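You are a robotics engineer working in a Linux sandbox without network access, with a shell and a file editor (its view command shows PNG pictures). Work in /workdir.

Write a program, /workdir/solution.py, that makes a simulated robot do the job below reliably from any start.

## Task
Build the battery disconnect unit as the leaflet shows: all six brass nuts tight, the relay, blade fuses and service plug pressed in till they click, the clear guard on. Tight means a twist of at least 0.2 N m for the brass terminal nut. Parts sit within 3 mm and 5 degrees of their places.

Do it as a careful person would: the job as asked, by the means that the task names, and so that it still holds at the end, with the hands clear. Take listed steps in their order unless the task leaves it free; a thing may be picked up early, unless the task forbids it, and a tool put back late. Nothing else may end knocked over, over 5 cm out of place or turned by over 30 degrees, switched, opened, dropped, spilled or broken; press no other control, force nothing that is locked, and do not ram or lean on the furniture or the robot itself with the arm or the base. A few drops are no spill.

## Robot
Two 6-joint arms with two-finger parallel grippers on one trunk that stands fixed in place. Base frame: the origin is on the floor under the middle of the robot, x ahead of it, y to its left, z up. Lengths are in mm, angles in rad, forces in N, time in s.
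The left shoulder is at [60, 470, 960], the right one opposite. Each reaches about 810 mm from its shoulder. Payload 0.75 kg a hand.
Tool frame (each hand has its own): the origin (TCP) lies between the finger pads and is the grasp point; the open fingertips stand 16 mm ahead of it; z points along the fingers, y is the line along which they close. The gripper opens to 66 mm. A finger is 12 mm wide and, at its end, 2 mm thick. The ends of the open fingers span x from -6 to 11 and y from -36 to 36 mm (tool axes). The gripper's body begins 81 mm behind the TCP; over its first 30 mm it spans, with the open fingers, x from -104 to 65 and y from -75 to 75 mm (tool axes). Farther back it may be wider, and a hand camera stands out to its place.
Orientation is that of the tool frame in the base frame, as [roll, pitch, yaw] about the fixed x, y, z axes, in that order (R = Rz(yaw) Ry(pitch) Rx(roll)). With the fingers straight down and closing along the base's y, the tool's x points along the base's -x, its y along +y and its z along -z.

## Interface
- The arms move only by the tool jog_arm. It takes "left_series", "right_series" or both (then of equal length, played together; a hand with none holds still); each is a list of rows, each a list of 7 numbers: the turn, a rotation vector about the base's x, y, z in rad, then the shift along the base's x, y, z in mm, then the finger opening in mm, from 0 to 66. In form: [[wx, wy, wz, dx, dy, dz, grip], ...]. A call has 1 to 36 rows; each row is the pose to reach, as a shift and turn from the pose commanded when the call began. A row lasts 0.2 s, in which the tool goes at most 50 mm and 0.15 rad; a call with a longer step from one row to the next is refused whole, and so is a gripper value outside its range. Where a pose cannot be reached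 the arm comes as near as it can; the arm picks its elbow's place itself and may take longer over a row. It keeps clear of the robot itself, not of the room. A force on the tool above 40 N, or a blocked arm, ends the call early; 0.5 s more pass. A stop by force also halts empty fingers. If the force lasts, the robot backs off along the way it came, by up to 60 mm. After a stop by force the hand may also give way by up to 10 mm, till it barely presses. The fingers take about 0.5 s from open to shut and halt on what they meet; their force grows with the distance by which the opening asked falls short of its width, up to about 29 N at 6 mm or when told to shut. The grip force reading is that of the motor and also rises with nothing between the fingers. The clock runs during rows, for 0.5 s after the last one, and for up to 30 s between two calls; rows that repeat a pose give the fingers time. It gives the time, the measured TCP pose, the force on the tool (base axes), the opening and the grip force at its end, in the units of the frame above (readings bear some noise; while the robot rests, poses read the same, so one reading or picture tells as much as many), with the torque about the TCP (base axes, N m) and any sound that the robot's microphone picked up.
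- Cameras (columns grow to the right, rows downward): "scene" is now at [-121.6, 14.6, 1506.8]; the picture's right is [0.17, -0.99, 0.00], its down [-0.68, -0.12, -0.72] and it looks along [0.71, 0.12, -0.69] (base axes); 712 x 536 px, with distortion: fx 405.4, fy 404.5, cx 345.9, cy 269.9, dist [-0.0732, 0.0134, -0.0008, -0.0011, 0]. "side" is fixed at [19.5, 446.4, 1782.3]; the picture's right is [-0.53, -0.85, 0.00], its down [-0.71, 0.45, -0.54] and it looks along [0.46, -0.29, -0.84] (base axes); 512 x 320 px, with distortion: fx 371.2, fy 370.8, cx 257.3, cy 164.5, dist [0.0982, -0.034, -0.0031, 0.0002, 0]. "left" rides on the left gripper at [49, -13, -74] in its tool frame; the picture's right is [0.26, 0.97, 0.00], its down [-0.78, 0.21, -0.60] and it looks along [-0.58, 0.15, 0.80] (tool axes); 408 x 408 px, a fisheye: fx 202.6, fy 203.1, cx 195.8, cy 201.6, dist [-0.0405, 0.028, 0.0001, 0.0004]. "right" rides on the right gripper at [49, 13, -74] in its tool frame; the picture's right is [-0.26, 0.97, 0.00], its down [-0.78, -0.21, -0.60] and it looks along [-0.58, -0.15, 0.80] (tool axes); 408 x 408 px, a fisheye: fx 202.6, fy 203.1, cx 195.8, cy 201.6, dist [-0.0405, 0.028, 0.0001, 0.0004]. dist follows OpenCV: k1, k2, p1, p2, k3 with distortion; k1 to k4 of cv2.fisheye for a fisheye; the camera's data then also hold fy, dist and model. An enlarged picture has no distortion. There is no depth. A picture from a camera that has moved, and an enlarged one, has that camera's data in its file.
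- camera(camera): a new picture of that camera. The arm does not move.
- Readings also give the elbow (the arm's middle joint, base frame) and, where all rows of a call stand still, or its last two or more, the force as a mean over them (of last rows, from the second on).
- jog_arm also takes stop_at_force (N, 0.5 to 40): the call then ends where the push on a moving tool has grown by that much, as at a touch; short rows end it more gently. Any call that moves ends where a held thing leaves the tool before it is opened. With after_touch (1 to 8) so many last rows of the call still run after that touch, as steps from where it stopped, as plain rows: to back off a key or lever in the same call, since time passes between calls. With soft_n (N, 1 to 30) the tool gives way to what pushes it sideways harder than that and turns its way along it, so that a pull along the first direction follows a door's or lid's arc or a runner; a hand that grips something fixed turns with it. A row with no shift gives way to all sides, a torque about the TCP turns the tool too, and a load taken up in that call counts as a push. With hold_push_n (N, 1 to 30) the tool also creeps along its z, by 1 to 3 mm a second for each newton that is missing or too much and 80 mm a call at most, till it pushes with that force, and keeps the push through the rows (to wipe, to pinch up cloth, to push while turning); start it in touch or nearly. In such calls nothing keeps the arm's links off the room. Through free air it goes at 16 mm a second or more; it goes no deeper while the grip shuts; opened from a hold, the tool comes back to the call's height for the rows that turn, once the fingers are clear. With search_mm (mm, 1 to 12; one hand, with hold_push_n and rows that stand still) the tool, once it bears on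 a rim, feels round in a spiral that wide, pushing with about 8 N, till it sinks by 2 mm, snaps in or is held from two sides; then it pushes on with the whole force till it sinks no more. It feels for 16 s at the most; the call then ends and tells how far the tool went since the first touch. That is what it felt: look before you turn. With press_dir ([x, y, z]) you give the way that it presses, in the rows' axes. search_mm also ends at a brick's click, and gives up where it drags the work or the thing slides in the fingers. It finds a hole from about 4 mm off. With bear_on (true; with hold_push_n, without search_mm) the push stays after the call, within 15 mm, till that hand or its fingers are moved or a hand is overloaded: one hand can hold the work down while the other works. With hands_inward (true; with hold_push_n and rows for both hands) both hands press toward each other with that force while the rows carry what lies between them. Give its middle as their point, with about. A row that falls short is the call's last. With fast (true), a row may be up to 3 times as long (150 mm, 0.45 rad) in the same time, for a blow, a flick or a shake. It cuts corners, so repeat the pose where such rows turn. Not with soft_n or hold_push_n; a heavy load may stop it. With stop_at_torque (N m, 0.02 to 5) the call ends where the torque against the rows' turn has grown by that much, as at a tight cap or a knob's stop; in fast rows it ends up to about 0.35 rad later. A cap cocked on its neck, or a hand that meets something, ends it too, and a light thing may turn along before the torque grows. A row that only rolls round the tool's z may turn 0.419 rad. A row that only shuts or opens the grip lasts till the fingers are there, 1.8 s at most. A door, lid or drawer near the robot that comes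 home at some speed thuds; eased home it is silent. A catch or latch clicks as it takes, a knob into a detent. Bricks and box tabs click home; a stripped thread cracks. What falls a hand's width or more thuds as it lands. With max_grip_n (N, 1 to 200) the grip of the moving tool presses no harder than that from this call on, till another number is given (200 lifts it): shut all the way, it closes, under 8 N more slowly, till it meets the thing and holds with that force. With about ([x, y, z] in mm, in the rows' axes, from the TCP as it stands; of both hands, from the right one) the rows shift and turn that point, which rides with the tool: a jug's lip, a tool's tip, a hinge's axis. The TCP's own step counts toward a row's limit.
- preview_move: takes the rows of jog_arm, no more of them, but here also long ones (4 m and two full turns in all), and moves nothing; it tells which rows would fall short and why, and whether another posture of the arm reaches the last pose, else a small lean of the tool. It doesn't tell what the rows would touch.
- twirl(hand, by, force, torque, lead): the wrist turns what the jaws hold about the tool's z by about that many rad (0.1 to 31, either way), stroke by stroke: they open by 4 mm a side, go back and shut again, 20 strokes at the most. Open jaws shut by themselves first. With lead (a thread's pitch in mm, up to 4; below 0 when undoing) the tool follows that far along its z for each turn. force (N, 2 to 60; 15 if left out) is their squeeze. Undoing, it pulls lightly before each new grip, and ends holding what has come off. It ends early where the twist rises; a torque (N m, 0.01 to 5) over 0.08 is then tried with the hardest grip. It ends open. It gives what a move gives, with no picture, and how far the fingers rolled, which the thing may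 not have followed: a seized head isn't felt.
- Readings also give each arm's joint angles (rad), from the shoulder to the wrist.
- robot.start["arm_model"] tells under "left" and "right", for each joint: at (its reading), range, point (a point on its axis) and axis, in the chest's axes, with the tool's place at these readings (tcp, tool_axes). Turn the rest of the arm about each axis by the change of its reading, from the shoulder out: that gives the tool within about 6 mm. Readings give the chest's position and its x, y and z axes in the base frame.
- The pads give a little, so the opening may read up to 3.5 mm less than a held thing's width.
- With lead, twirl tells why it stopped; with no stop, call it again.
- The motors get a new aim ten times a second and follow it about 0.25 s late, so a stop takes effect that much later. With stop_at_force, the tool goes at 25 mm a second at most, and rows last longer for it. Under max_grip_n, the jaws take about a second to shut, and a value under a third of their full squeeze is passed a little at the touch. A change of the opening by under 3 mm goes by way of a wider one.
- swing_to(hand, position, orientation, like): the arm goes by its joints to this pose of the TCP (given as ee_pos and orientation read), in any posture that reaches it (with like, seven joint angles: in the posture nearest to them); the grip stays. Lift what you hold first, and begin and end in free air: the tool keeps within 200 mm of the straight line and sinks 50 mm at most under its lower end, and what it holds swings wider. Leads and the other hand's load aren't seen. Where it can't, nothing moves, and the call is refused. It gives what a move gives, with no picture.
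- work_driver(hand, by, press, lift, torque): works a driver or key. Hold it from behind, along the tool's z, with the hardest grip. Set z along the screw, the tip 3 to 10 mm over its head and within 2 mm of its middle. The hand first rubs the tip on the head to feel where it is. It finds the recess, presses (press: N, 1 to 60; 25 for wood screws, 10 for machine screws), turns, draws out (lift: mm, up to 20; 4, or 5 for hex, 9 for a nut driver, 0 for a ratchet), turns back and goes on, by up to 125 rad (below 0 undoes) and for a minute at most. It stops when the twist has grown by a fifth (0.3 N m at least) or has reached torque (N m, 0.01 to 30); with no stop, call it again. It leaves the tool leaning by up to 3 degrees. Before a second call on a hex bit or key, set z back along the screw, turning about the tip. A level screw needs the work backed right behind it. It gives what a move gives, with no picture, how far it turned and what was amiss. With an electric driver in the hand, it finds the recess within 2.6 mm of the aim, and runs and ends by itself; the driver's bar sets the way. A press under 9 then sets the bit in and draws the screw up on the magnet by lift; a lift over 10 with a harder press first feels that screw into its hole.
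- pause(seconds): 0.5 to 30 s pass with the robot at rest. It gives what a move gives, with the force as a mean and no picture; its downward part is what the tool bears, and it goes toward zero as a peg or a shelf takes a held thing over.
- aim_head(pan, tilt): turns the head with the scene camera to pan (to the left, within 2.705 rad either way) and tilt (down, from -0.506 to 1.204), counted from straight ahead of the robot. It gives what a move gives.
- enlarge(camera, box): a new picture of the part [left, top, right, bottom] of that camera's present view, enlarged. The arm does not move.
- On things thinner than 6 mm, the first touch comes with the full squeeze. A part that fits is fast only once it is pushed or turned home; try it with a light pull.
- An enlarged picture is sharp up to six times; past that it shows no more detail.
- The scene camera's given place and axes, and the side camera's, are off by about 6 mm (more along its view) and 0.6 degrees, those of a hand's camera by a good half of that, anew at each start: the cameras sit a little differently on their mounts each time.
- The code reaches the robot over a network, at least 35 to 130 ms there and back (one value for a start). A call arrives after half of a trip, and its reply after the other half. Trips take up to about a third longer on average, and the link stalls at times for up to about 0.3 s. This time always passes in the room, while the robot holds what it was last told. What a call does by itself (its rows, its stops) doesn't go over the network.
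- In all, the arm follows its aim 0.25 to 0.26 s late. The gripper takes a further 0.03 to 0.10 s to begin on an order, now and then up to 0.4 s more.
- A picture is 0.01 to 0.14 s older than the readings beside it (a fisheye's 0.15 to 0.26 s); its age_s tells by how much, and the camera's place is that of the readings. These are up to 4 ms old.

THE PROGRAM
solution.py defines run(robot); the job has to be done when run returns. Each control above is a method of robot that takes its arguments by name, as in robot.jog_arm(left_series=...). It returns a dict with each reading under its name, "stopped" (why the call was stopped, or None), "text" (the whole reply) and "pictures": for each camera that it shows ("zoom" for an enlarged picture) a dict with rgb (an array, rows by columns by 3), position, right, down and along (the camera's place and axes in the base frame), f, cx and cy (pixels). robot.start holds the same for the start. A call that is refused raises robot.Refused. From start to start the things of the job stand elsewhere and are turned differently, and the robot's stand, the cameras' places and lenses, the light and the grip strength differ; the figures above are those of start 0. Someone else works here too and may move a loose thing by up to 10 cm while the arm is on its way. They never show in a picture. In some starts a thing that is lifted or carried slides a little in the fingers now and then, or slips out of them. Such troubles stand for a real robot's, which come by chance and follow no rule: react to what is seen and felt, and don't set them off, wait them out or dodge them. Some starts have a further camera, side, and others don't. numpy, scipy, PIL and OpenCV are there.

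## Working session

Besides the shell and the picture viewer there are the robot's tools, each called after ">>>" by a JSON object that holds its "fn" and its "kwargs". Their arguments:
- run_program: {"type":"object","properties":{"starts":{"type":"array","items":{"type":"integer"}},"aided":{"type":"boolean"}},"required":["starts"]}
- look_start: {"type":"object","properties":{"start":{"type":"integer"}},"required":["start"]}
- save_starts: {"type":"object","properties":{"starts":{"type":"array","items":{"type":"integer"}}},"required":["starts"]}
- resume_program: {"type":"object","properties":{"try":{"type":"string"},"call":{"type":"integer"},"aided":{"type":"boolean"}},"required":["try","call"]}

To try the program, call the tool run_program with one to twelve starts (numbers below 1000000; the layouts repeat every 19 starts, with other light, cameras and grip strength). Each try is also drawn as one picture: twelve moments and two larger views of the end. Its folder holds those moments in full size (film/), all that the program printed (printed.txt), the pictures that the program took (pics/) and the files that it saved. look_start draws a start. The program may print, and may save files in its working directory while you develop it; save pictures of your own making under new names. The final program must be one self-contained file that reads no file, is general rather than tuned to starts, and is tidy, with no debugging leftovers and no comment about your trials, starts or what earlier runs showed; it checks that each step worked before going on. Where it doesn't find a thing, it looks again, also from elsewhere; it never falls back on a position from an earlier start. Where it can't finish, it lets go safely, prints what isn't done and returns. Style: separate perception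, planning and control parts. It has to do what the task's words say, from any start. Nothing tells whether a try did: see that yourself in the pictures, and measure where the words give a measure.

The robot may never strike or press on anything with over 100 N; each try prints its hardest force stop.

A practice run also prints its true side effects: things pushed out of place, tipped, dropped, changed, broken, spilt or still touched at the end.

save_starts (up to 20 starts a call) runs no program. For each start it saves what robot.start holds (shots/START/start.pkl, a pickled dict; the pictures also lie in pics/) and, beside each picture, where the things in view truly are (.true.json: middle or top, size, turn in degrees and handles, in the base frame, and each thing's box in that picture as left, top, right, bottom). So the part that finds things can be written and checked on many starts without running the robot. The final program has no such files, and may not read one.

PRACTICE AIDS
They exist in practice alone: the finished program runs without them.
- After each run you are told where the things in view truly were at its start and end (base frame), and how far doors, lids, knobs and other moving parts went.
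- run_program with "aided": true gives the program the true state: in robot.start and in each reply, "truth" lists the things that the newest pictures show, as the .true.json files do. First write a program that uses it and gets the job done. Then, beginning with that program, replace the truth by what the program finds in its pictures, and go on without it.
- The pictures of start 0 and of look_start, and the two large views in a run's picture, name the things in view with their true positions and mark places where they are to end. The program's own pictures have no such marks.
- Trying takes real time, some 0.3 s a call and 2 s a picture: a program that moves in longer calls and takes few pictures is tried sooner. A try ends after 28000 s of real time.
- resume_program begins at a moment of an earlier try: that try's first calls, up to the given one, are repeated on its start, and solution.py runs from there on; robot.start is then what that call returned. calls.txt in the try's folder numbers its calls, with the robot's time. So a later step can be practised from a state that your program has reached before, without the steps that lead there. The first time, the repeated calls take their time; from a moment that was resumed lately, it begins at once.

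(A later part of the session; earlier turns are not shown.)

```bash
cd /workdir; wc src/*.py; head -40 runs/027_start4/printed.txt
```

```text
   337   1613  13642 src/a_geometry.py
   128    834   6542 src/b_kinematics.py
   271   1822  14552 src/c_fitting.py
   197   1425  10838 src/d_models.py
   216   1435  12605 src/e_search.py
   204   1528  12894 src/f_world.py
   201   1186  10071 src/g_control.py
   149    945   8631 src/h_sight.py
   390   2985  23986 src/i_planning.py
   187   1015   9548 src/j_skills.py
  2280  14788 123309 total
RESTORE differs 0.4242640687119178
NEW jog_arm {"right joints allow a turn about the tool's z of": [0.349, -5.585]}  0.1
right_joint angles: [0.496, 0.112, 0.0, 1.681, 0.527, 1.696, 2.559]
right_elbow: [141.7, -428.8, 1251.0]
right joints allow a turn about the tool's z of: [0.349, -5.585]
chest position: [0.0, 0.1, 960.0]
chest axes: [[1.0, 0.0, 0.0], [0.0, 1.0, 0.0], [0.0, 0.0, 1.0]]
head pan, tilt: [0.0, 0.85]
NEW enlarge {'5.18 times; it has an f, cx and cy of its own': ''} 5.18 times; it has an f, cx and cy of its own
NEW enlarge {'5.35 times; it has an f, cx and cy of its own': ''} 5.35 times; it has an f, cx and cy of its own
NEW enlarge {'5.02 times; it has an f, cx and cy of its own': ''} 5.02 times; it has an f, cx and cy of its own
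== service plug 251 434.6 f [0]
cost 0.0 right True tilt 1 0 0.1s
NEW enlarge {'5.56 times; it has an f, cx and cy of its own': ''} 5.56 times; it has an f, cx and cy of its own
NEW enlarge {'3.95 times; it has an f, cx and cy of its own': ''} 3.95 times; it has an f, cx and cy of its own
take: off 4.351389863490605 0.7365824769894773
cost 0.0 right True tilt 0 0 0.0s
NEW enlarge {'3.96 times; it has an f, cx and cy of its own': ''} 3.96 times; it has an f, cx and cy of its own
take: off 0.39192429309706633 0.08949438845033701
at grasp [ 0.44  0.15 -0.02 -0.02 -0.03  0.23]
NEW jog_arm {'left_mean force': [-0.29, 0.0, -0.04], 'right_mean force': [6.05, -1.54, 8.54]}  angles: [-0.103, 0.403, 0.0, 1.969, -0.007, 0.75, 0.398]
right_elbow: [229.5, -487.9, 1215.6]
right joints allow a turn about the tool's z of: [2.618, -3.316]
chest position: [-0.2, 0.3, 960.0]
chest axes: [[1.0, 0.0, 0.0002], [0.0, 1.0, -0.0002], [-0.0002, 0.0002, 1.0]]
head pan, tilt: [0.0, 0.85]
width 39.3 39.5 26.4
NEW enlarge {'3.54 times; it has an f, cx and cy of its own': ''} 3.54 times; it has an f, cx and cy of its own
NEW enlarge {'5.55 times; it has an f, cx and cy of its own': ''} 5.55 times; it has an f, cx and cy of its own
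in hand [-0.5  -0.11 -1.28  0.12 -0.16  0.22] 39.3
NEW camera {'taken': ''} taken
NEW enlarge {'5.91 times; it has an f, cx and cy of its own': ''} 5.91 times; it has an f, cx and cy of its own
aim [ 0.29  0.06 -0.69  0.11  0.38 -0.16] [ 0.05 -0.48 -0.36 -0.04  0.17 -0.06]
enter 0 16 [ 0.03 -0.32 11.94  0.13  0.02  0.2 ] [1.  3.  9.6]
press 0 [-0.1   0.62  5.63  0.13  0.13  0.07] [-1.1 -1.6 17.1] []
press 6 [ 0.    0.48  4.52  0.19  0.12 -0.16] [ 1.5  0.7 20.2] []
NEW jog_arm {'heard': 'snap'} 935, 0.457, 0.0, 1.785, -0.007, 0.885, -0.63]
right_elbow: [169.4, -321.1, 1202.3]
right joints allow a turn about the tool's z of: [3.665, -2.443]
chest position: [-0.2, 0.2, 960.0]
```

```bash
cd /workdir; sed -n 41,200p runs/027_start4/printed.txt | cut -c1-200; cat solution.py | head -120
```

```text
chest axes: [[1.0, 0.0, 0.0002], [0.0, 1.0, -0.0001], [-0.0002, 0.0001, 1.0]]
head pan, tilt: [0.0, 0.85]
heard: snap
press 12 [-0.01  0.55  0.42  0.14  0.12 -0.05] [-0.5 -1.6 22.3] []
press 18 [-0.1   0.53  0.34  0.02  0.01 -0.04] [ -8.6 -10.9  25.2] []
press 24 [ 0.1   0.43 -0.06  0.02  0.01 -0.04] [ 5.5  8.1 37.9] []
NEW enlarge {'5.85 times; it has an f, cx and cy of its own': ''} 5.85 times; it has an f, cx and cy of its own
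NEW enlarge {'3.64 times; it has an f, cx and cy of its own': ''} 3.64 times; it has an f, cx and cy of its own
seated service plug [-0.1   0.23  0.14  0.02  0.01 -0.04]
== back middle nut 279 475.6 f [6]
cost 1.2 left True tilt 24 30 0.1s
NEW jog_arm {"left joints allow a turn about the tool's z of": [3.491, -2.443]} .1
right_joint angles: [-0.579, -0.347, 0.0, 2.058, -0.002, 1.428, -0.579]
right_elbow: [20.2, -443.7, 1264.7]
left joints allow a turn about the tool's z of: [3.491, -2.443]
chest position: [0.0, 0.1, 960.0]
chest axes: [[1.0, 0.0, 0.0], [0.0, 1.0, 0.0], [0.0, 0.0, 1.0]]
head pan, tilt: [0.0, 0.85]
NEW enlarge {'5.87 times; it has an f, cx and cy of its own': ''} 5.87 times; it has an f, cx and cy of its own
NEW enlarge {'5.12 times; it has an f, cx and cy of its own': ''} 5.12 times; it has an f, cx and cy of its own
take: off 1.1525526984406707 1.3193257904407152
at grasp [ 0.6  -0.12  0.36 -0.15 -0.17  0.18]
width 24.8 26.8 25.5
NEW enlarge {'4.50 times; it has an f, cx and cy of its own': ''} 4.50 times; it has an f, cx and cy of its own
NEW enlarge {'5.84 times; it has an f, cx and cy of its own': ''} 5.84 times; it has an f, cx and cy of its own
in hand [-0.82 -0.22 -0.43  0.36 -2.6  -0.64] 24.8
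NEW enlarge {'5.74 times; it has an f, cx and cy of its own': ''} 5.74 times; it has an f, cx and cy of its own
NEW enlarge {'5.96 times; it has an f, cx and cy of its own': ''} 5.96 times; it has an f, cx and cy of its own
aim [ 0.24 -0.27 -0.38 -0.98 -0.45  0.07] [ 0.36 -0.09  0.09  0.08 -0.07  0.02]
enter 0 8.9 [-0.53 -0.24  7.69  0.43  0.02 -0.45] [-7.   8.8  7.3]
NEW enlarge {'5.25 times; it has an f, cx and cy of its own': ''} 5.25 times; it has an f, cx and cy of its own
seated back middle nut [-0.14 -0.3   7.13  0.95  0.27  1.94]
strokes left 8 24.0
NEW enlarge {'4.19 times; it has an f, cx and cy of its own': ''} 4.19 times; it has an f, cx and cy of its own
0 None 24.4 24.4 [-0.12  1.19 -1.57] [-0.01  0.85 -1.57  0.35 -0.13 -0.1 ] [-0.29, -0.59, 0.16]
1 None 25.0 24.3 [-0.03  0.76 -1.01] [-0.1   0.36 -1.11  0.35 -0.23 -0.05] [-0.22, -0.54, 0.14]
2 None 25.5 24.3 [0.2  0.58 0.06] [-0.2  -1.27  0.05 -0.06 -0.28 -0.2 ] [0.01, -0.17, 0.05]
3 None 25.4 24.6 [0.45 0.94 0.45] [-0.2  -0.76  0.22  0.06 -0.38 -0.15] [-0.4, -0.38, 0.18]
4 None 25.3 24.3 [-0.69 -0.01  0.14] [-0.1  -0.88 -0.12 -0.16 -0.38  0.26] [-0.23, -0.43, 0.16]
5 None 25.1 24.1 [0.08 0.48 0.95] [-0.1  -0.36  0.37  0.06 -0.48 -0.1 ] [-0.18, -0.54, 0.14]
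6 None 24.9 24.5 [ 0.59 -0.63  0.31] [ 0.01 -1.27  0.25 -0.05 -0.38  0.03] [-0.33, -0.36, 0.13]
7 None 25.3 24.3 [ 0.32 -0.41 -0.91] [-0.09 -1.58 -1.04 -0.17 -0.27 -0.08] [-0.28, -0.51, 0.16]
8 None 25.5 24.3 [ 0.12  0.79 -0.34] [-0.19  0.26 -0.54  0.35 -0.29 -0.02] [-0.18, -0.49, 0.12]
9 None 25.2 24.5 [-0.48  0.31 -0.73] [ 0.1   0.14 -0.56  0.18 -0.28 -0.02] [-0.24, -0.42, 0.17]
10 None 25.0 24.5 [ 0.51  0.58 -0.58] [-0.02  0.61 -0.68  0.05 -0.32 -0.17] [-0.07, -0.5, 0.16]
11 None 25.3 24.2 [ 0.89  0.36 -0.49] [ 0.11 -0.55 -0.4   0.18 -0.23  0.07] [-0.03, -0.47, 0.19]
12 None 25.2 24.5 [0.02 0.28 0.08] [-0.    0.13  0.06  0.05 -0.48 -0.1 ] [-0.13, -0.56, 0.15]
13 None 25.1 24.5 [0.78 0.96 0.08] [-0.11  0.73 -0.02  0.17 -0.28 -0.2 ] [-0.15, -0.5, 0.17]
14 None 25.5 24.3 [ 0.22  0.58 -0.35] [-0.1  -0.07 -0.34  0.11 -0.27 -0.19] [-0.14, -0.43, 0.18]
15 None 25.4 24.7 [ 0.39  0.17 -0.05] [-0.09 -0.36 -0.56  0.17 -0.28 -0.19] [-0.16, -0.45, 0.13]
16 None 25.6 24.1 [ 0.2   0.87 -0.97] [ 0.17  0.9  -1.25  0.04 -0.17 -0.24] [-0.04, -0.49, 0.15]
17 None 25.1 24.1 [ 0.82  0.28 -1.6 ] [ 0.1  -0.07 -1.49  0.17 -0.28 -0.19] [0.25, -0.02, 0.01]
18 None 25.4 24.3 [ 0.63 -0.52  0.08] [ 0.1  -1.19 -0.03 -0.17 -0.27 -0.08] [-0.21, -0.54, 0.18]
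19 None 25.5 24.3 [1.09 0.26 0.08] [ 0.09  0.01  0.15 -0.06 -0.27  0.04] [-0.34, -0.46, 0.13]
20 None 25.3 24.4 [ 0.44 -0.51 -0.35] [-0.11 -0.29 -0.46 -0.06 -0.27 -0.08] [-0.1, -0.5, 0.17]
21 None 25.3 24.6 [ 0.69 -0.64 -0.24] [-0.1  -0.7  -0.4  -0.18 -0.37 -0.03] [-0.12, -0.45, 0.17]
22 None 25.2 24.4 [-0.09 -0.41  0.15] [-0.18 -1.78  0.06 -0.17 -0.48  0.08] [-0.3, -0.4, 0.19]
23 None 25.3 24.4 [ 0.4   0.28 -0.57] [-0.18 -1.79 -0.24 -0.23 -0.37 -0.03] [-0.14, -0.43, 0.17]
24 None 25.3 24.5 [-0.05  0.1   0.18] [-0.01  0.    0.16 -0.06 -0.32  0.  ] [-0.13, -0.37, 0.12]
25 None 25.2 24.6 [ 0.54 -0.11 -0.74] [-0.19 -0.48 -0.75  0.07 -0.18  0.16] [-0.09, -0.35, 0.14]
26 None 25.5 24.5 [-0.25 -0.09 -0.24] [ 0.1  -0.19 -0.34  0.04 -0.27 -0.31] [-0.29, -0.54, 0.14]
27 None 25.2 24.4 [-0.36  0.81 -0.46] [-0.   -0.69 -0.07 -0.07 -0.27 -0.31] [-0.06, -0.47, 0.14]
28 None 25.3 24.3 [0.77 0.74 0.11] [-0.02  0.19  0.23 -0.07 -0.16 -0.24] [-0.06, -0.39, 0.18]
29 None 25.5 24.2 [-0.15  0.5  -0.31] [-0.08 -1.07 -0.34  0.06 -0.38  0.03] [-0.14, -0.34, 0.16]
30 None 25.3 24.6 [ 0.06  0.81 -0.53] [ 0.09 -0.01 -0.52 -0.07 -0.27 -0.19] [-0.1, -0.52, 0.17]
31 None 25.5 24.6 [ 0.43  0.38 -0.14] [-0.1  -0.71 -0.07 -0.24 -0.37 -0.14] [-0.19, -0.44, 0.2]
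32 None 25.5 24.6 [0.83 0.8  0.06] [-0.02  0.88  0.12 -0.18 -0.37  0.03] [-0.13, -0.43, 0.12]
33 None 25.3 24.1 [ 0.14 -0.11 -1.16] [-0.28 -0.99 -1.31 -0.06 -0.38  0.09] [-0.13, -0.45, 0.12]
34 None 25.0 24.7 [-0.24 -0.1  -0.  ] [ 0.2  -0.91 -0.11 -0.24 -0.27 -0.08] [-0.16, -0.47, 0.16]
35 None 25.3 24.6 [ 0.76 -0.01  0.27] [ 0.01 -0.18  0.09  0.17 -0.22 -0.1 ] [-0.22, -0.41, 0.14]
36 None 25.4 24.2 [ 0.95 -0.11  0.57] [-0.09 -1.31  0.92 -0.3  -0.47 -0.09] [-0.2, -0.61, 0.17]
37 None 25.4 24.2 [-0.13  0.22 -0.63] [-0.1   0.51 -0.74  0.16 -0.27 -0.19] [-0.18, -0.51, 0.16]
38 None 25.5 24.4 [ 0.54  0.3  -0.25] [-0.09 -1.01 -0.7  -0.18 -0.37  0.03] [-0.11, -0.53, 0.17]
39 None 25.2 24.0 [ 0.21  0.67 -0.06] [ 0.21 -0.8   0.11 -0.07 -0.37 -0.26] [-0.15, -0.6, 0.15]
40 None 25.3 24.5 [-0.46  0.6  -1.85] [-0.18 -0.28 -1.87  0.16 -0.37 -0.26] [-0.05, -0.46, 0.19]
41 None 25.2 24.2 [-0.4  -0.27 -0.47] [ 0.01  0.43 -0.55  0.34 -0.17 -0.13] [-0.13, -0.5, 0.11]
42 None 25.2 24.7 [-0.32  1.74 -1.74] [ 0.11  0.6  -1.18  0.11 -0.37 -0.03] [-0.25, -0.43, 0.16]
43 None 25.5 24.4 [-0.14  0.11 -1.44] [-0.07 -0.36 -1.16  0.34 -0.28 -0.19] [0.12, -0.27, 0.07]
44 None 25.5 24.5 [ 0.77 -0.3  -0.57] [-0.01  0.18 -0.66 -0.08 -0.26 -0.31] [-0.06, -0.58, 0.18]
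45 None 25.2 24.3 [0.36 0.02 0.24] [ 0.11 -0.28  0.13  0.11 -0.27 -0.19] [0.26, -0.09, -0.04]
46 None 25.4 24.1 [-1.13  0.01 -1.65] [ 0.01  1.02 -1.74  0.33 -0.22 -0.16] [-0.11, -0.52, 0.13]
47 None 25.7 24.4 [ 1.46 -0.1  -0.17] [-0.19 -0.9  -0.35 -0.06 -0.01 -0.03] [-0.14, -0.52, 0.3]
NEW jog_arm {'stopped in row 5 (left hand)': 'the torque grew by the amount asked; the commanded pose is now the measured one'} ints allow a turn about the tool's z of: [2.618, -3.316]
chest position: [-0.1, 0.1, 960.0]
chest axes: [[1.0, 0.0, 0.0001], [0.0, 1.0, 0.0], [-0.0001, 0.0, 1.0]]
head pan, tilt: [0.0, 0.85]
stopped in row 5 (left hand): the torque grew by the amount asked; the commanded pose is now the measured one
48 stopped in row 5 (left hand): the torque grew by the amount asked; the commanded pose is now the measured one 25.4 24.3 [ 0.16  0.31 -0.26] [ 0.01 -0.51 -0.39 -0.42  0.44 25.38] [-0.23, 0.07, -0.01
   more [-0.53  0.04  0.32 -0.34  0.36  1.37] [-0.21, -0.38, 0.45] 24.6
   more [ 0.07  0.22  0.05 -0.2   0.32  1.07] [0.01, -0.42, 0.46] 24.6
   more [ 0.28  0.27 -0.23 -0.06  0.3   1.1 ] [-0.02, -0.3, 0.43] 25.2
NEW enlarge {'4.32 times; it has an f, cx and cy of its own': ''} 4.32 times; it has an f, cx and cy of its own
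screwed [-0.2   0.14 -0.15] []
import sys; sys.path.insert(0,'/workdir/dev')
from rig import *
import traceback
def run(robot):
    w=restore(robot,'026_start4/ck_*current_sensor.pkl'); W=w.world
    call=w.link.call; seen=set(robot.start)
    def spy(name,**a):
        r=call(name,**a); new=set(r)-seen
        if new or 'click' in r['text'] or 'micro' in r['text']: print('NEW',name,{k:r[k] for k in new},r['text'][-300:]); seen.update(new)
        return r
    w.link.call=spy
    arm=w.arms[1]; eye=W.head.pose[:3,3]; p=np.array([330,-250,1080.]); d=unit(p-eye); out=[]
    side=unit(np.cross(d,UP)); up=np.cross(side,d)
    for name,z,y in (('a',-up,d),('b',-up,side),('c',d,side),('d',-up,-side),('e',unit(-up-0.8*d),side)):
        R=np.c_[np.cross(y,z),y,z]; T=make_pose(R,p+80*z); q=arm.model.solve(T)
        if joint_slack(q)<0: print('skip',name,q); continue
        arm.glide([q],opening=30); pic=w.eyes.from_head(apply(arm.pose(),[(0,0,-50)]),110); out.append((pic,arm.pose(),arm.width()))
    pickle.dump(out,open('hand.pkl','wb')); w.park(arm)
    for place in [SERVICE,NUTS[1]]:
        print('==',place.name,w.link.calls,w.link.readings['clock'],'f',__import__('rig')._n)
        thing=min([t for t in W.of_kind(place.kind) if not t.place],key=lambda t:norm(t.pose[:3,3]-W.chassis.pose[:3,3]))
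        try:
            arm,goal=fetch(w,thing,place); w.seat(arm,goal,place)
            if place.kind is NUT: w.screw(thing)
            w.park(arm); w.eyes.see_chassis()
        except Exception as e:
            print(traceback.format_exc()[-300:])
            if any(a.held for a in w.arms): return
```

```bash
cd /workdir; cat src/g_control.py src/h_sight.py
```

```text
from b_kinematics import *  # build: drop
from c_fitting import *  # build: drop
from d_models import *  # build: drop

# ----------------------------------------------------------------------------
# Control: moving a soft arm to where it truly is wanted
# ----------------------------------------------------------------------------

WIDEST = 66.0
MOST_ROWS = 36
BENT = 1.1      # with the elbow straighter than this, friction reads as a force near the stop's limit when the arm draws in


class Trouble(Exception):
    """A step did not go as planned."""


class Link:
    """The calls to the robot, and its latest readings."""

    def __init__(self, robot):
        self.robot, self.readings, self.lenses = robot, robot.start, robot.start["pictures"]
        self.sounds = []
        self.calls = 0  # build: drop

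    def call(self, name, **arguments):
        self.calls += 1  # build: drop
        try:
            reply = getattr(self.robot, name)(**arguments)
        except self.robot.Refused as refusal:
            raise Trouble(f"the robot refused {name}: {refusal}") from None
        self.sounds += [line for line in reply["text"].splitlines() if "sound" in line]
        if "left_ee_pos" in reply:
            self.readings = reply
        return reply

    def shot(self, camera, bounds=None):
        if bounds is None:
            return self.call("camera", camera=camera)["pictures"][camera]
        return self.call("enlarge", camera=camera, box=[int(round(b)) for b in bounds])["pictures"]["zoom"]

    def tool(self, side):
        R = Rotation.from_euler("xyz", self.readings[side + "_orientation"]).as_matrix()
        return make_pose(R, self.readings[side + "_ee_pos"])


class Arm:
    """One arm. A joint rests short of its command by its friction and load, so commands lead the joints' way by that much."""

    STIFFNESS = 1e3 * np.array([120.0, 165.0, 220.0, 100.0, 100.0, 100.0])        # N mm for each rad

    def __init__(self, link, side):
        self.link, self.side, self.chain = link, side, Chain(side)
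        camera = inverse(link.tool(side)) @ Picture.stated_pose(link.lenses[side])
        self.model = Calibration(self.chain, camera)
        self.command = None
        self.way = np.ones(6)      # +1 or -1: the way in which each joint last moved
        self.opening = WIDEST
        self.held = None        # a thing, and its pose in the tool frame

    def joints(self):
        return self.chain.solve(self.link.tool(self.side))

    def pose(self):
        return self.model.pose(self.joints())

    def eye(self):
        return self.pose() @ self.model.mount()

    def bodies(self, q=None, opening=None):
        """The upper arm, the forearm, the palm and the two fingers."""
        upper, fore, tool = self.model.links(self.joints() if q is None else q)
        return [Body(UPPER_ARM_SHAPE, upper), Body(FOREARM_SHAPE, fore)] + hand_bodies(self.side, tool, self.width() if opening is None else opening)

    def width(self):
        return self.link.readings[self.side + "_gripper_width"]

    def force(self):
        return np.array(self.link.readings[self.side + "_ft_force"])

    def give(self, q, force, torque=(0, 0, 0)):
        """How far the joints give way when the tool exerts this force (N) and torque (N mm)."""
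        return self.chain.jacobian(q).T @ np.r_[force, torque] / self.STIFFNESS

    def lead(self, q, way):
        upper, fore, tool = self.chain.links(q)
        out = np.array([math.cos(q[0]), self.chain.sign * math.sin(q[0]), 0])
        wrist, forearm, hand = (fore[:3, 3] - upper[:3, 3]) @ out / 100, FOREARM * fore[:3, 2] @ out / 100, WRIST_TO_TOOL * tool[:3, 2] @ out / 100
        sag = np.array([0, 0.55 - 5.37 * wrist, -1.9 - 1.74 * (forearm + 0.3 * hand), 0, -hand, 0])
        friction = np.array([1.6, 7.4 + 2.69 * wrist, 7.2, 0.5, 3.0, 1.0])
        return 1e-3 * (sag + way * friction) + self.give(q, UP * (self.held[0].kind.weight if self.held else 0))

    def resync(self):
        """Makes the commanded pose known, as it is neither at the start nor after a stop."""
        self.command = self.joints() + self.lead(self.joints(), 0)
        T = self.chain.pose(self.command)
        self.link.call("swing_to", hand=self.side, position=T[:3, 3].tolist(),
                       orientation=Rotation.from_matrix(T[:3, :3]).as_euler("xyz").tolist())

    def send(self, commands, opening=None, **options):
        """Commands these joint angles, a row each; a step that is too long for a row is cut up."""
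        opening = self.opening if opening is None else opening
        steps, last = [], self.command
        for command in commands:
            command = np.clip(command, JOINT_RANGE[:, 0] + 0.005, JOINT_RANGE[:, 1] - 0.005)
            step = self.chain.jacobian((last + command) / 2) @ (command - last)
            count = int(max(norm(step[:3]) / 44, norm(step[3:]) / (0.138 if norm((command - last)[:5]) > 1e-9 else 0.41))) + 1
            steps += [(last + (command - last) * (k + 1) / count, float(np.clip(opening, 0, WIDEST))) for k in range(count)]
            last = command
        for first in range(0, len(steps), MOST_ROWS):
            origin, batch = self.chain.pose(self.command), steps[first:first + MOST_ROWS]
            rows = [np.roll(difference(self.chain.pose(q), origin), 3).tolist() + [opening] for q, opening in batch]
            reply = self.link.call("jog_arm", **{self.side + "_series": rows}, **options)
            __import__("rig").log_move(self, batch, options, reply)  # build: drop
            self.command, self.opening = batch[-1]
            if self.held:
                self.held[0].pose = self.pose() @ self.held[1]
            if reply["stopped"]:
                self.resync()
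                return reply["stopped"]
        return None

    def commands_for(self, targets):
        """The commands under which the joints pass through these angles."""
        commands, farthest = [], self.joints()
        for target in targets:
            moves = ((target - farthest) * self.way > 0) | (np.abs(target - farthest) > 0.0015)
            self.way = np.where(moves, np.where(target > farthest, 1.0, -1.0), self.way)
            farthest = np.where(moves, target, farthest)
            commands.append(target + self.lead(target, self.way))
        return np.array(commands)

    def follow(self, targets, opening=None, **options):
        """Passes through these joint angles, a row each, and comes to rest. Tells why it was stopped, if it was."""
        return self.send(self.commands_for(list(targets) + [targets[-1]]), opening, **options)

    def paced(self, waypoints, speed):
        """Joint angles, one set for each row, along waypoints at up to speed (mm/s), with a soft start and end."""
        points = np.array([self.joints()] + list(waypoints))
        steps = [self.chain.jacobian((a + b) / 2) @ (b - a) for a, b in zip(points, points[1:])]
        speeds = np.minimum(speed, 25 + 350 * np.maximum(0, (points[1:, 2] + points[:-1, 2]) / 2 - 0.82))
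        time = np.r_[0, np.cumsum([max(norm(s[:3]), 300 * norm(s[3:]), 1e-6) for s in steps] / speeds)]
        count = int(time[-1] / 0.2) + 2
        pace = np.minimum(1, np.minimum(np.arange(count) + 1, np.arange(count)[::-1] + 1) / 2)
        return list(np.array([np.interp(np.cumsum(pace) / pace.sum() * time[-1], time, column) for column in points.T]).T)

    def glide(self, waypoints, speed=190.0, opening=None):
        """Goes through joint waypoints in free air. Friction alone may stop a stretched arm, which then goes on more slowly."""
        waypoints = np.array(waypoints)
        for attempt in range(4):
            stop = self.follow(self.paced(waypoints, speed), opening)
            if not stop:
                return
            waypoints, speed = waypoints[np.abs(waypoints - self.joints()).sum(1).argmin():], min(speed, 40) / 2
            if attempt and self.joints()[2] < BENT:
                self._bend_elbow()
                waypoints = waypoints[np.argmax(np.r_[waypoints[:-1, 2] > BENT - 0.1, True]):]
        raise Trouble(f"the {self.side} arm was stopped: {stop}")

    def _bend_elbow(self):
        """Lifts by the shoulder, then bends the elbow: with one joint at a time the friction reads as less."""
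        q = self.joints()
        bend = BENT - q[2]
        for step in ((-0.6 * bend - 0.04, -0.02), (0.02, bend)):
            q = q + (0, *step, 0, -sum(step), 0)
            self.follow(self.paced([q], 40))

    def line(self, *poses):
        """Joint waypoints along straight lines from where the tool is through poses."""
        waypoints, last = [], self.pose()
        for T in poses:
            step = difference(T, last)
            count = int(max(norm(step[:3]) / 5, norm(step[3:]) / 0.05)) + 1
            waypoints += [nudge(last, step * (k + 1) / count) for k in range(count)]
            last = T
        return list(self.model.solve(np.array(waypoints)))

    def settle(self, T, within=1.3, tries=3):
        """Each command lands with an error of its own: goes to T again till the readings say that the tool is near."""
        aim = T
        for _ in range(tries):
            miss = difference(T, self.pose())
            if norm(miss[:3]) < within:
                break
            aim = nudge(aim, 0.35 * miss)
            self.follow([self.model.solve(aim)])

    def press(self, T, force):
        """Goes on to the pose T, and bears down there with this force."""
        commands = list(self.commands_for(self.paced(self.line(T), 15)))
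        push = self.give(self.model.solve(T), -force * UP)
        return self.send(commands + [commands[-1] + share * push for share in np.r_[np.linspace(0, 1, int(force / 2.5) + 2)[1:], 1]])

    def ease(self, q=None):
        """Takes the push off the joints, so that they stay where they are, or creep toward q."""
        q = self.joints() if q is None else q
        self.send([q + self.lead(q, 0)])

    def grip(self, opening, **options):
        """Moves only the fingers."""
        self.send([self.command], opening, **options)
from f_world import *  # build: drop
from g_control import *  # build: drop

# ----------------------------------------------------------------------------
# Perception: taking pictures and measuring in them
# ----------------------------------------------------------------------------

HEAD_AIM = dict(pan=0.0, tilt=0.85)
SURVEYED = np.array(list(itertools.product((235, 880), (-690, 690), (740, 800))), float)


class Eyes:
    """The head's camera, which stays as it is aimed, and the cameras of the hands."""

    def __init__(self, link, world, arms):
        self.link, self.world, self.arms = link, world, arms
        self.head = None

    def robot(self):
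        return [body for arm in self.arms for body in arm.bodies()]

    def scene(self):
        return self.world.bodies() + self.world.furniture + self.robot()

    def survey(self):
        """One sharp picture of the whole bench."""
        if self.head is None:
            self.link.call("aim_head", **HEAD_AIM)
        wide = self.link.shot("scene")
        self.head = self.head or Frame(Picture.stated_pose(wide))
        picture = Picture(wide, self.head)
        pixels = np.clip(picture.project(SURVEYED), 0, picture.size)
        tile = np.round(picture.size / 5.5)
        starts = [np.linspace(a, b - t, int((b - a - t) / (t - 12)) + 2) for a, b, t in zip(pixels.min(0), pixels.max(0), tile)]
        tiles = [self.link.shot("scene", (u, v, u + tile[0], v + tile[1])) for v in starts[1] for u in starts[0]]
        return Picture(stitched(tiles, wide), self.head)

    def _close_up(self, camera, frame, points, margin):
        lens = Picture(self.link.lenses[camera], frame)
        pixels = np.clip(lens.project((points[:, None] + margin * np.vstack([np.eye(3), -np.eye(3)])).reshape(-1, 3)), 0, lens.size)
        size = lens.size * np.clip((np.ptp(pixels, axis=0) / lens.size).max(), 1 / 6, 1)
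        if size[0] > 0.55 * lens.size[0]:
            return Picture(self.link.shot(camera), frame)
        low = np.clip((pixels.min(0) + pixels.max(0) - size) / 2, 0, lens.size - size)
        return Picture(self.link.shot(camera, np.r_[low, low + size]), frame)

    def from_head(self, points, margin=10.0):
        return self._close_up("scene", self.head, points, margin)

    def from_hand(self, arm, points=None, margin=5.0, frame=None):
        """The hand's picture of these points, or its whole picture."""
        frame = frame or Frame(arm.eye())
        return Picture(self.link.shot(arm.side), frame) if points is None else self._close_up(arm.side, frame, points, margin)

    def take_bearings(self, arm):
        """Finds where the hand's camera is from the chassis and the mats, and corrects the arm's model. Tells whether it could."""
        q, frame = arm.joints(), Frame(arm.eye())
        doubt = arm.model.doubt(q)
        frame.belief, frame.weight = frame.pose.copy(), np.linalg.inv(2 * doubt)
        wide, marks = self.from_hand(arm, frame=frame), [self.world.chassis] + self.world.trays
        pairs, scene = [(wide, body) for body in marks], self.scene()
        if np.trace(doubt[3:, 3:]) > DEG ** 2:
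            for step in (3, 2):
                Fit(pairs, [frame], scene, 400).run((step,), search=True)
        Fit(pairs, [frame], scene, 600).run((2, 1))
        close = self.from_hand(arm, apply(self.world.chassis.pose, [(-60, -75, 30), (60, -75, 30), (0, 36, 60)]), frame=frame)
        frame.expect(3, DEG)
        fit = Fit(pairs + [(close, self.world.chassis)], [frame], scene, 900).run((1, 1))
        quality, count = fit.quality(self.world.chassis)
        self.last = fit, quality, count  # build: drop
        if quality > 0.3 and count > 100:
            arm.model.learn(q, frame.pose, frame.covariance)
            return True
        return False

    def share_seen(self, frame, body, points=None):
        """The share of a body, or of some points, that nothing else hides from a camera."""
        points = apply(body.pose, body.shape.cloud[::len(body.shape.cloud) // 60 + 1]) if points is None else points
        sight = points - frame.pose[:3, 3]
        far = cast_rays([other for other in self.scene() if other is not body], frame.pose[:3, 3], unit(sight))[0]
        return float(np.mean(far > np.linalg.norm(sight, axis=1) - 3))

    def inspect(self, thing, arm=None):
        """Measures anew where a loose thing lies, from the head and, if given, from a hand. Tells whether it is still about there."""
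        others, kind = [body for body in self.scene() if body is not thing], thing.kind
        pictures, search, guesses = [], None, [thing.pose]
        if arm is None or self.share_seen(self.head, thing) > 0.5:
            pictures.append(self.from_head(thing.corners(), 15))
            colouring = self.world.coloured(pictures[0], others)
            search = self.world.search_at(colouring, kind, pictures[0].project(apply(thing.pose, kind.plain.middle)))
        if arm:
            pictures.append(self.from_hand(arm, thing.corners(), 10))
        merit, seen = self.world.best_of(kind, guesses, pictures, others, search)
        self.note(seen.debug[2], f"inspect {kind.name} {merit:.2f}")  # build: drop
        across = norm(np.cross(seen.middle() - thing.middle(), unit(thing.middle() - self.head.pose[:3, 3])))
        if merit > 0.1 and (arm or across > 2.5 or kind.off(seen.pose, thing.pose)[1] > 8 * DEG):
            thing.pose = kind.nearest(seen.pose, thing.pose)
        return merit > 0.1

    def _with_head(self, thing, points, pictures):
        """Adds the head's picture of these points if enough of the thing shows. Gives the frames that are then free."""
        if self.share_seen(self.head, thing) < 0.25:
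            return []
        pictures.append(self.from_head(points, 15))
        pictures[-1].frame = Frame(self.head.pose).expect(0.7, 0.01 * DEG)
        return [pictures[-1].frame]

    def see_held(self, arm, spread=2.0):
        """Measures how the thing lies in the hand. Tells whether it is there."""
        thing, tool = arm.held[0], arm.pose()
        pictures = [self.from_hand(arm, thing.corners(), 3 * spread)]
        free = [thing] + self._with_head(thing, thing.corners(), pictures)
        for searching, steps in ((True, (0.5 * spread, 0.5)), (False, (0.4, 0.2))):
            thing.expect((spread, 1, spread), np.array([1, 2, 1]) * spread * DEG, axes=tool[:3, :3])
            fit = Fit([(picture, thing) for picture in pictures], free, self.scene(), 400).run(steps, searching, thing.middle())
        self.note(fit, f"held {thing.kind.name}")  # build: drop
        arm.held = thing, inverse(tool) @ thing.pose
        return fit.quality()[0] > 0.25

    def see_seat(self, arm, sights):
        """Measures the held thing and the chassis together, round these points. Gives the chassis' pose as the arm's model sees it."""
        thing, tool, frame = arm.held[0], arm.pose(), Frame(arm.eye())
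        pictures = [self.from_hand(arm, point[None], 22, frame) for point in sights if self.share_seen(frame, thing, point + 12 * np.vstack([np.eye(3), -np.eye(3)])) > 0.3]
        pictures.append(self.from_hand(arm, frame=frame))
        chassis = Thing(CHASSIS, self.world.chassis.pose).expect(1.0, 0.2 * DEG)
        thing.expect((0.7, 0.4, 0.7), np.array([0.7, 1.5, 0.7]) * DEG, axes=tool[:3, :3])
        free = [thing, chassis] + self._with_head(thing, sights, pictures)
        scene = [chassis if body is self.world.chassis else body for body in self.scene()]
        fit = Fit(list(itertools.product(pictures, (thing, chassis))), free, scene, 400).run((0.5, 0.25, 0.2), at=thing.middle())
        self.note(fit, f"seat {thing.kind.name}")  # build: drop
        arm.held = thing, inverse(tool) @ thing.pose
        return chassis.pose

    def see_chassis(self, spread=2.0):
        """Measures anew, from the head, where the chassis stands."""
        chassis = Thing(CHASSIS, self.world.chassis.pose)
        picture = self.from_head(chassis.corners(), 3 * spread)
        scene = [chassis if body is self.world.chassis else body for body in self.scene()]
        for searching, size in ((True, spread), (False, 1.0)):
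            chassis.expect((size, size, 0.02), (1e-5, 1e-5, 0.5 * size * DEG))
            fit = Fit([(picture, chassis)], [chassis], scene, 1200).run((max(1, size / 2), 0.6), searching, chassis.middle())
        self.note(fit, "chassis")  # build: drop
        if fit.quality()[0] > 0.25:
            self.world.move_chassis(chassis.pose)
        return fit.quality()[0] > 0.25

    def note(self, fit, text):  # build: drop
        import rig  # build: drop
        rig.show(fit, text)  # build: drop
```

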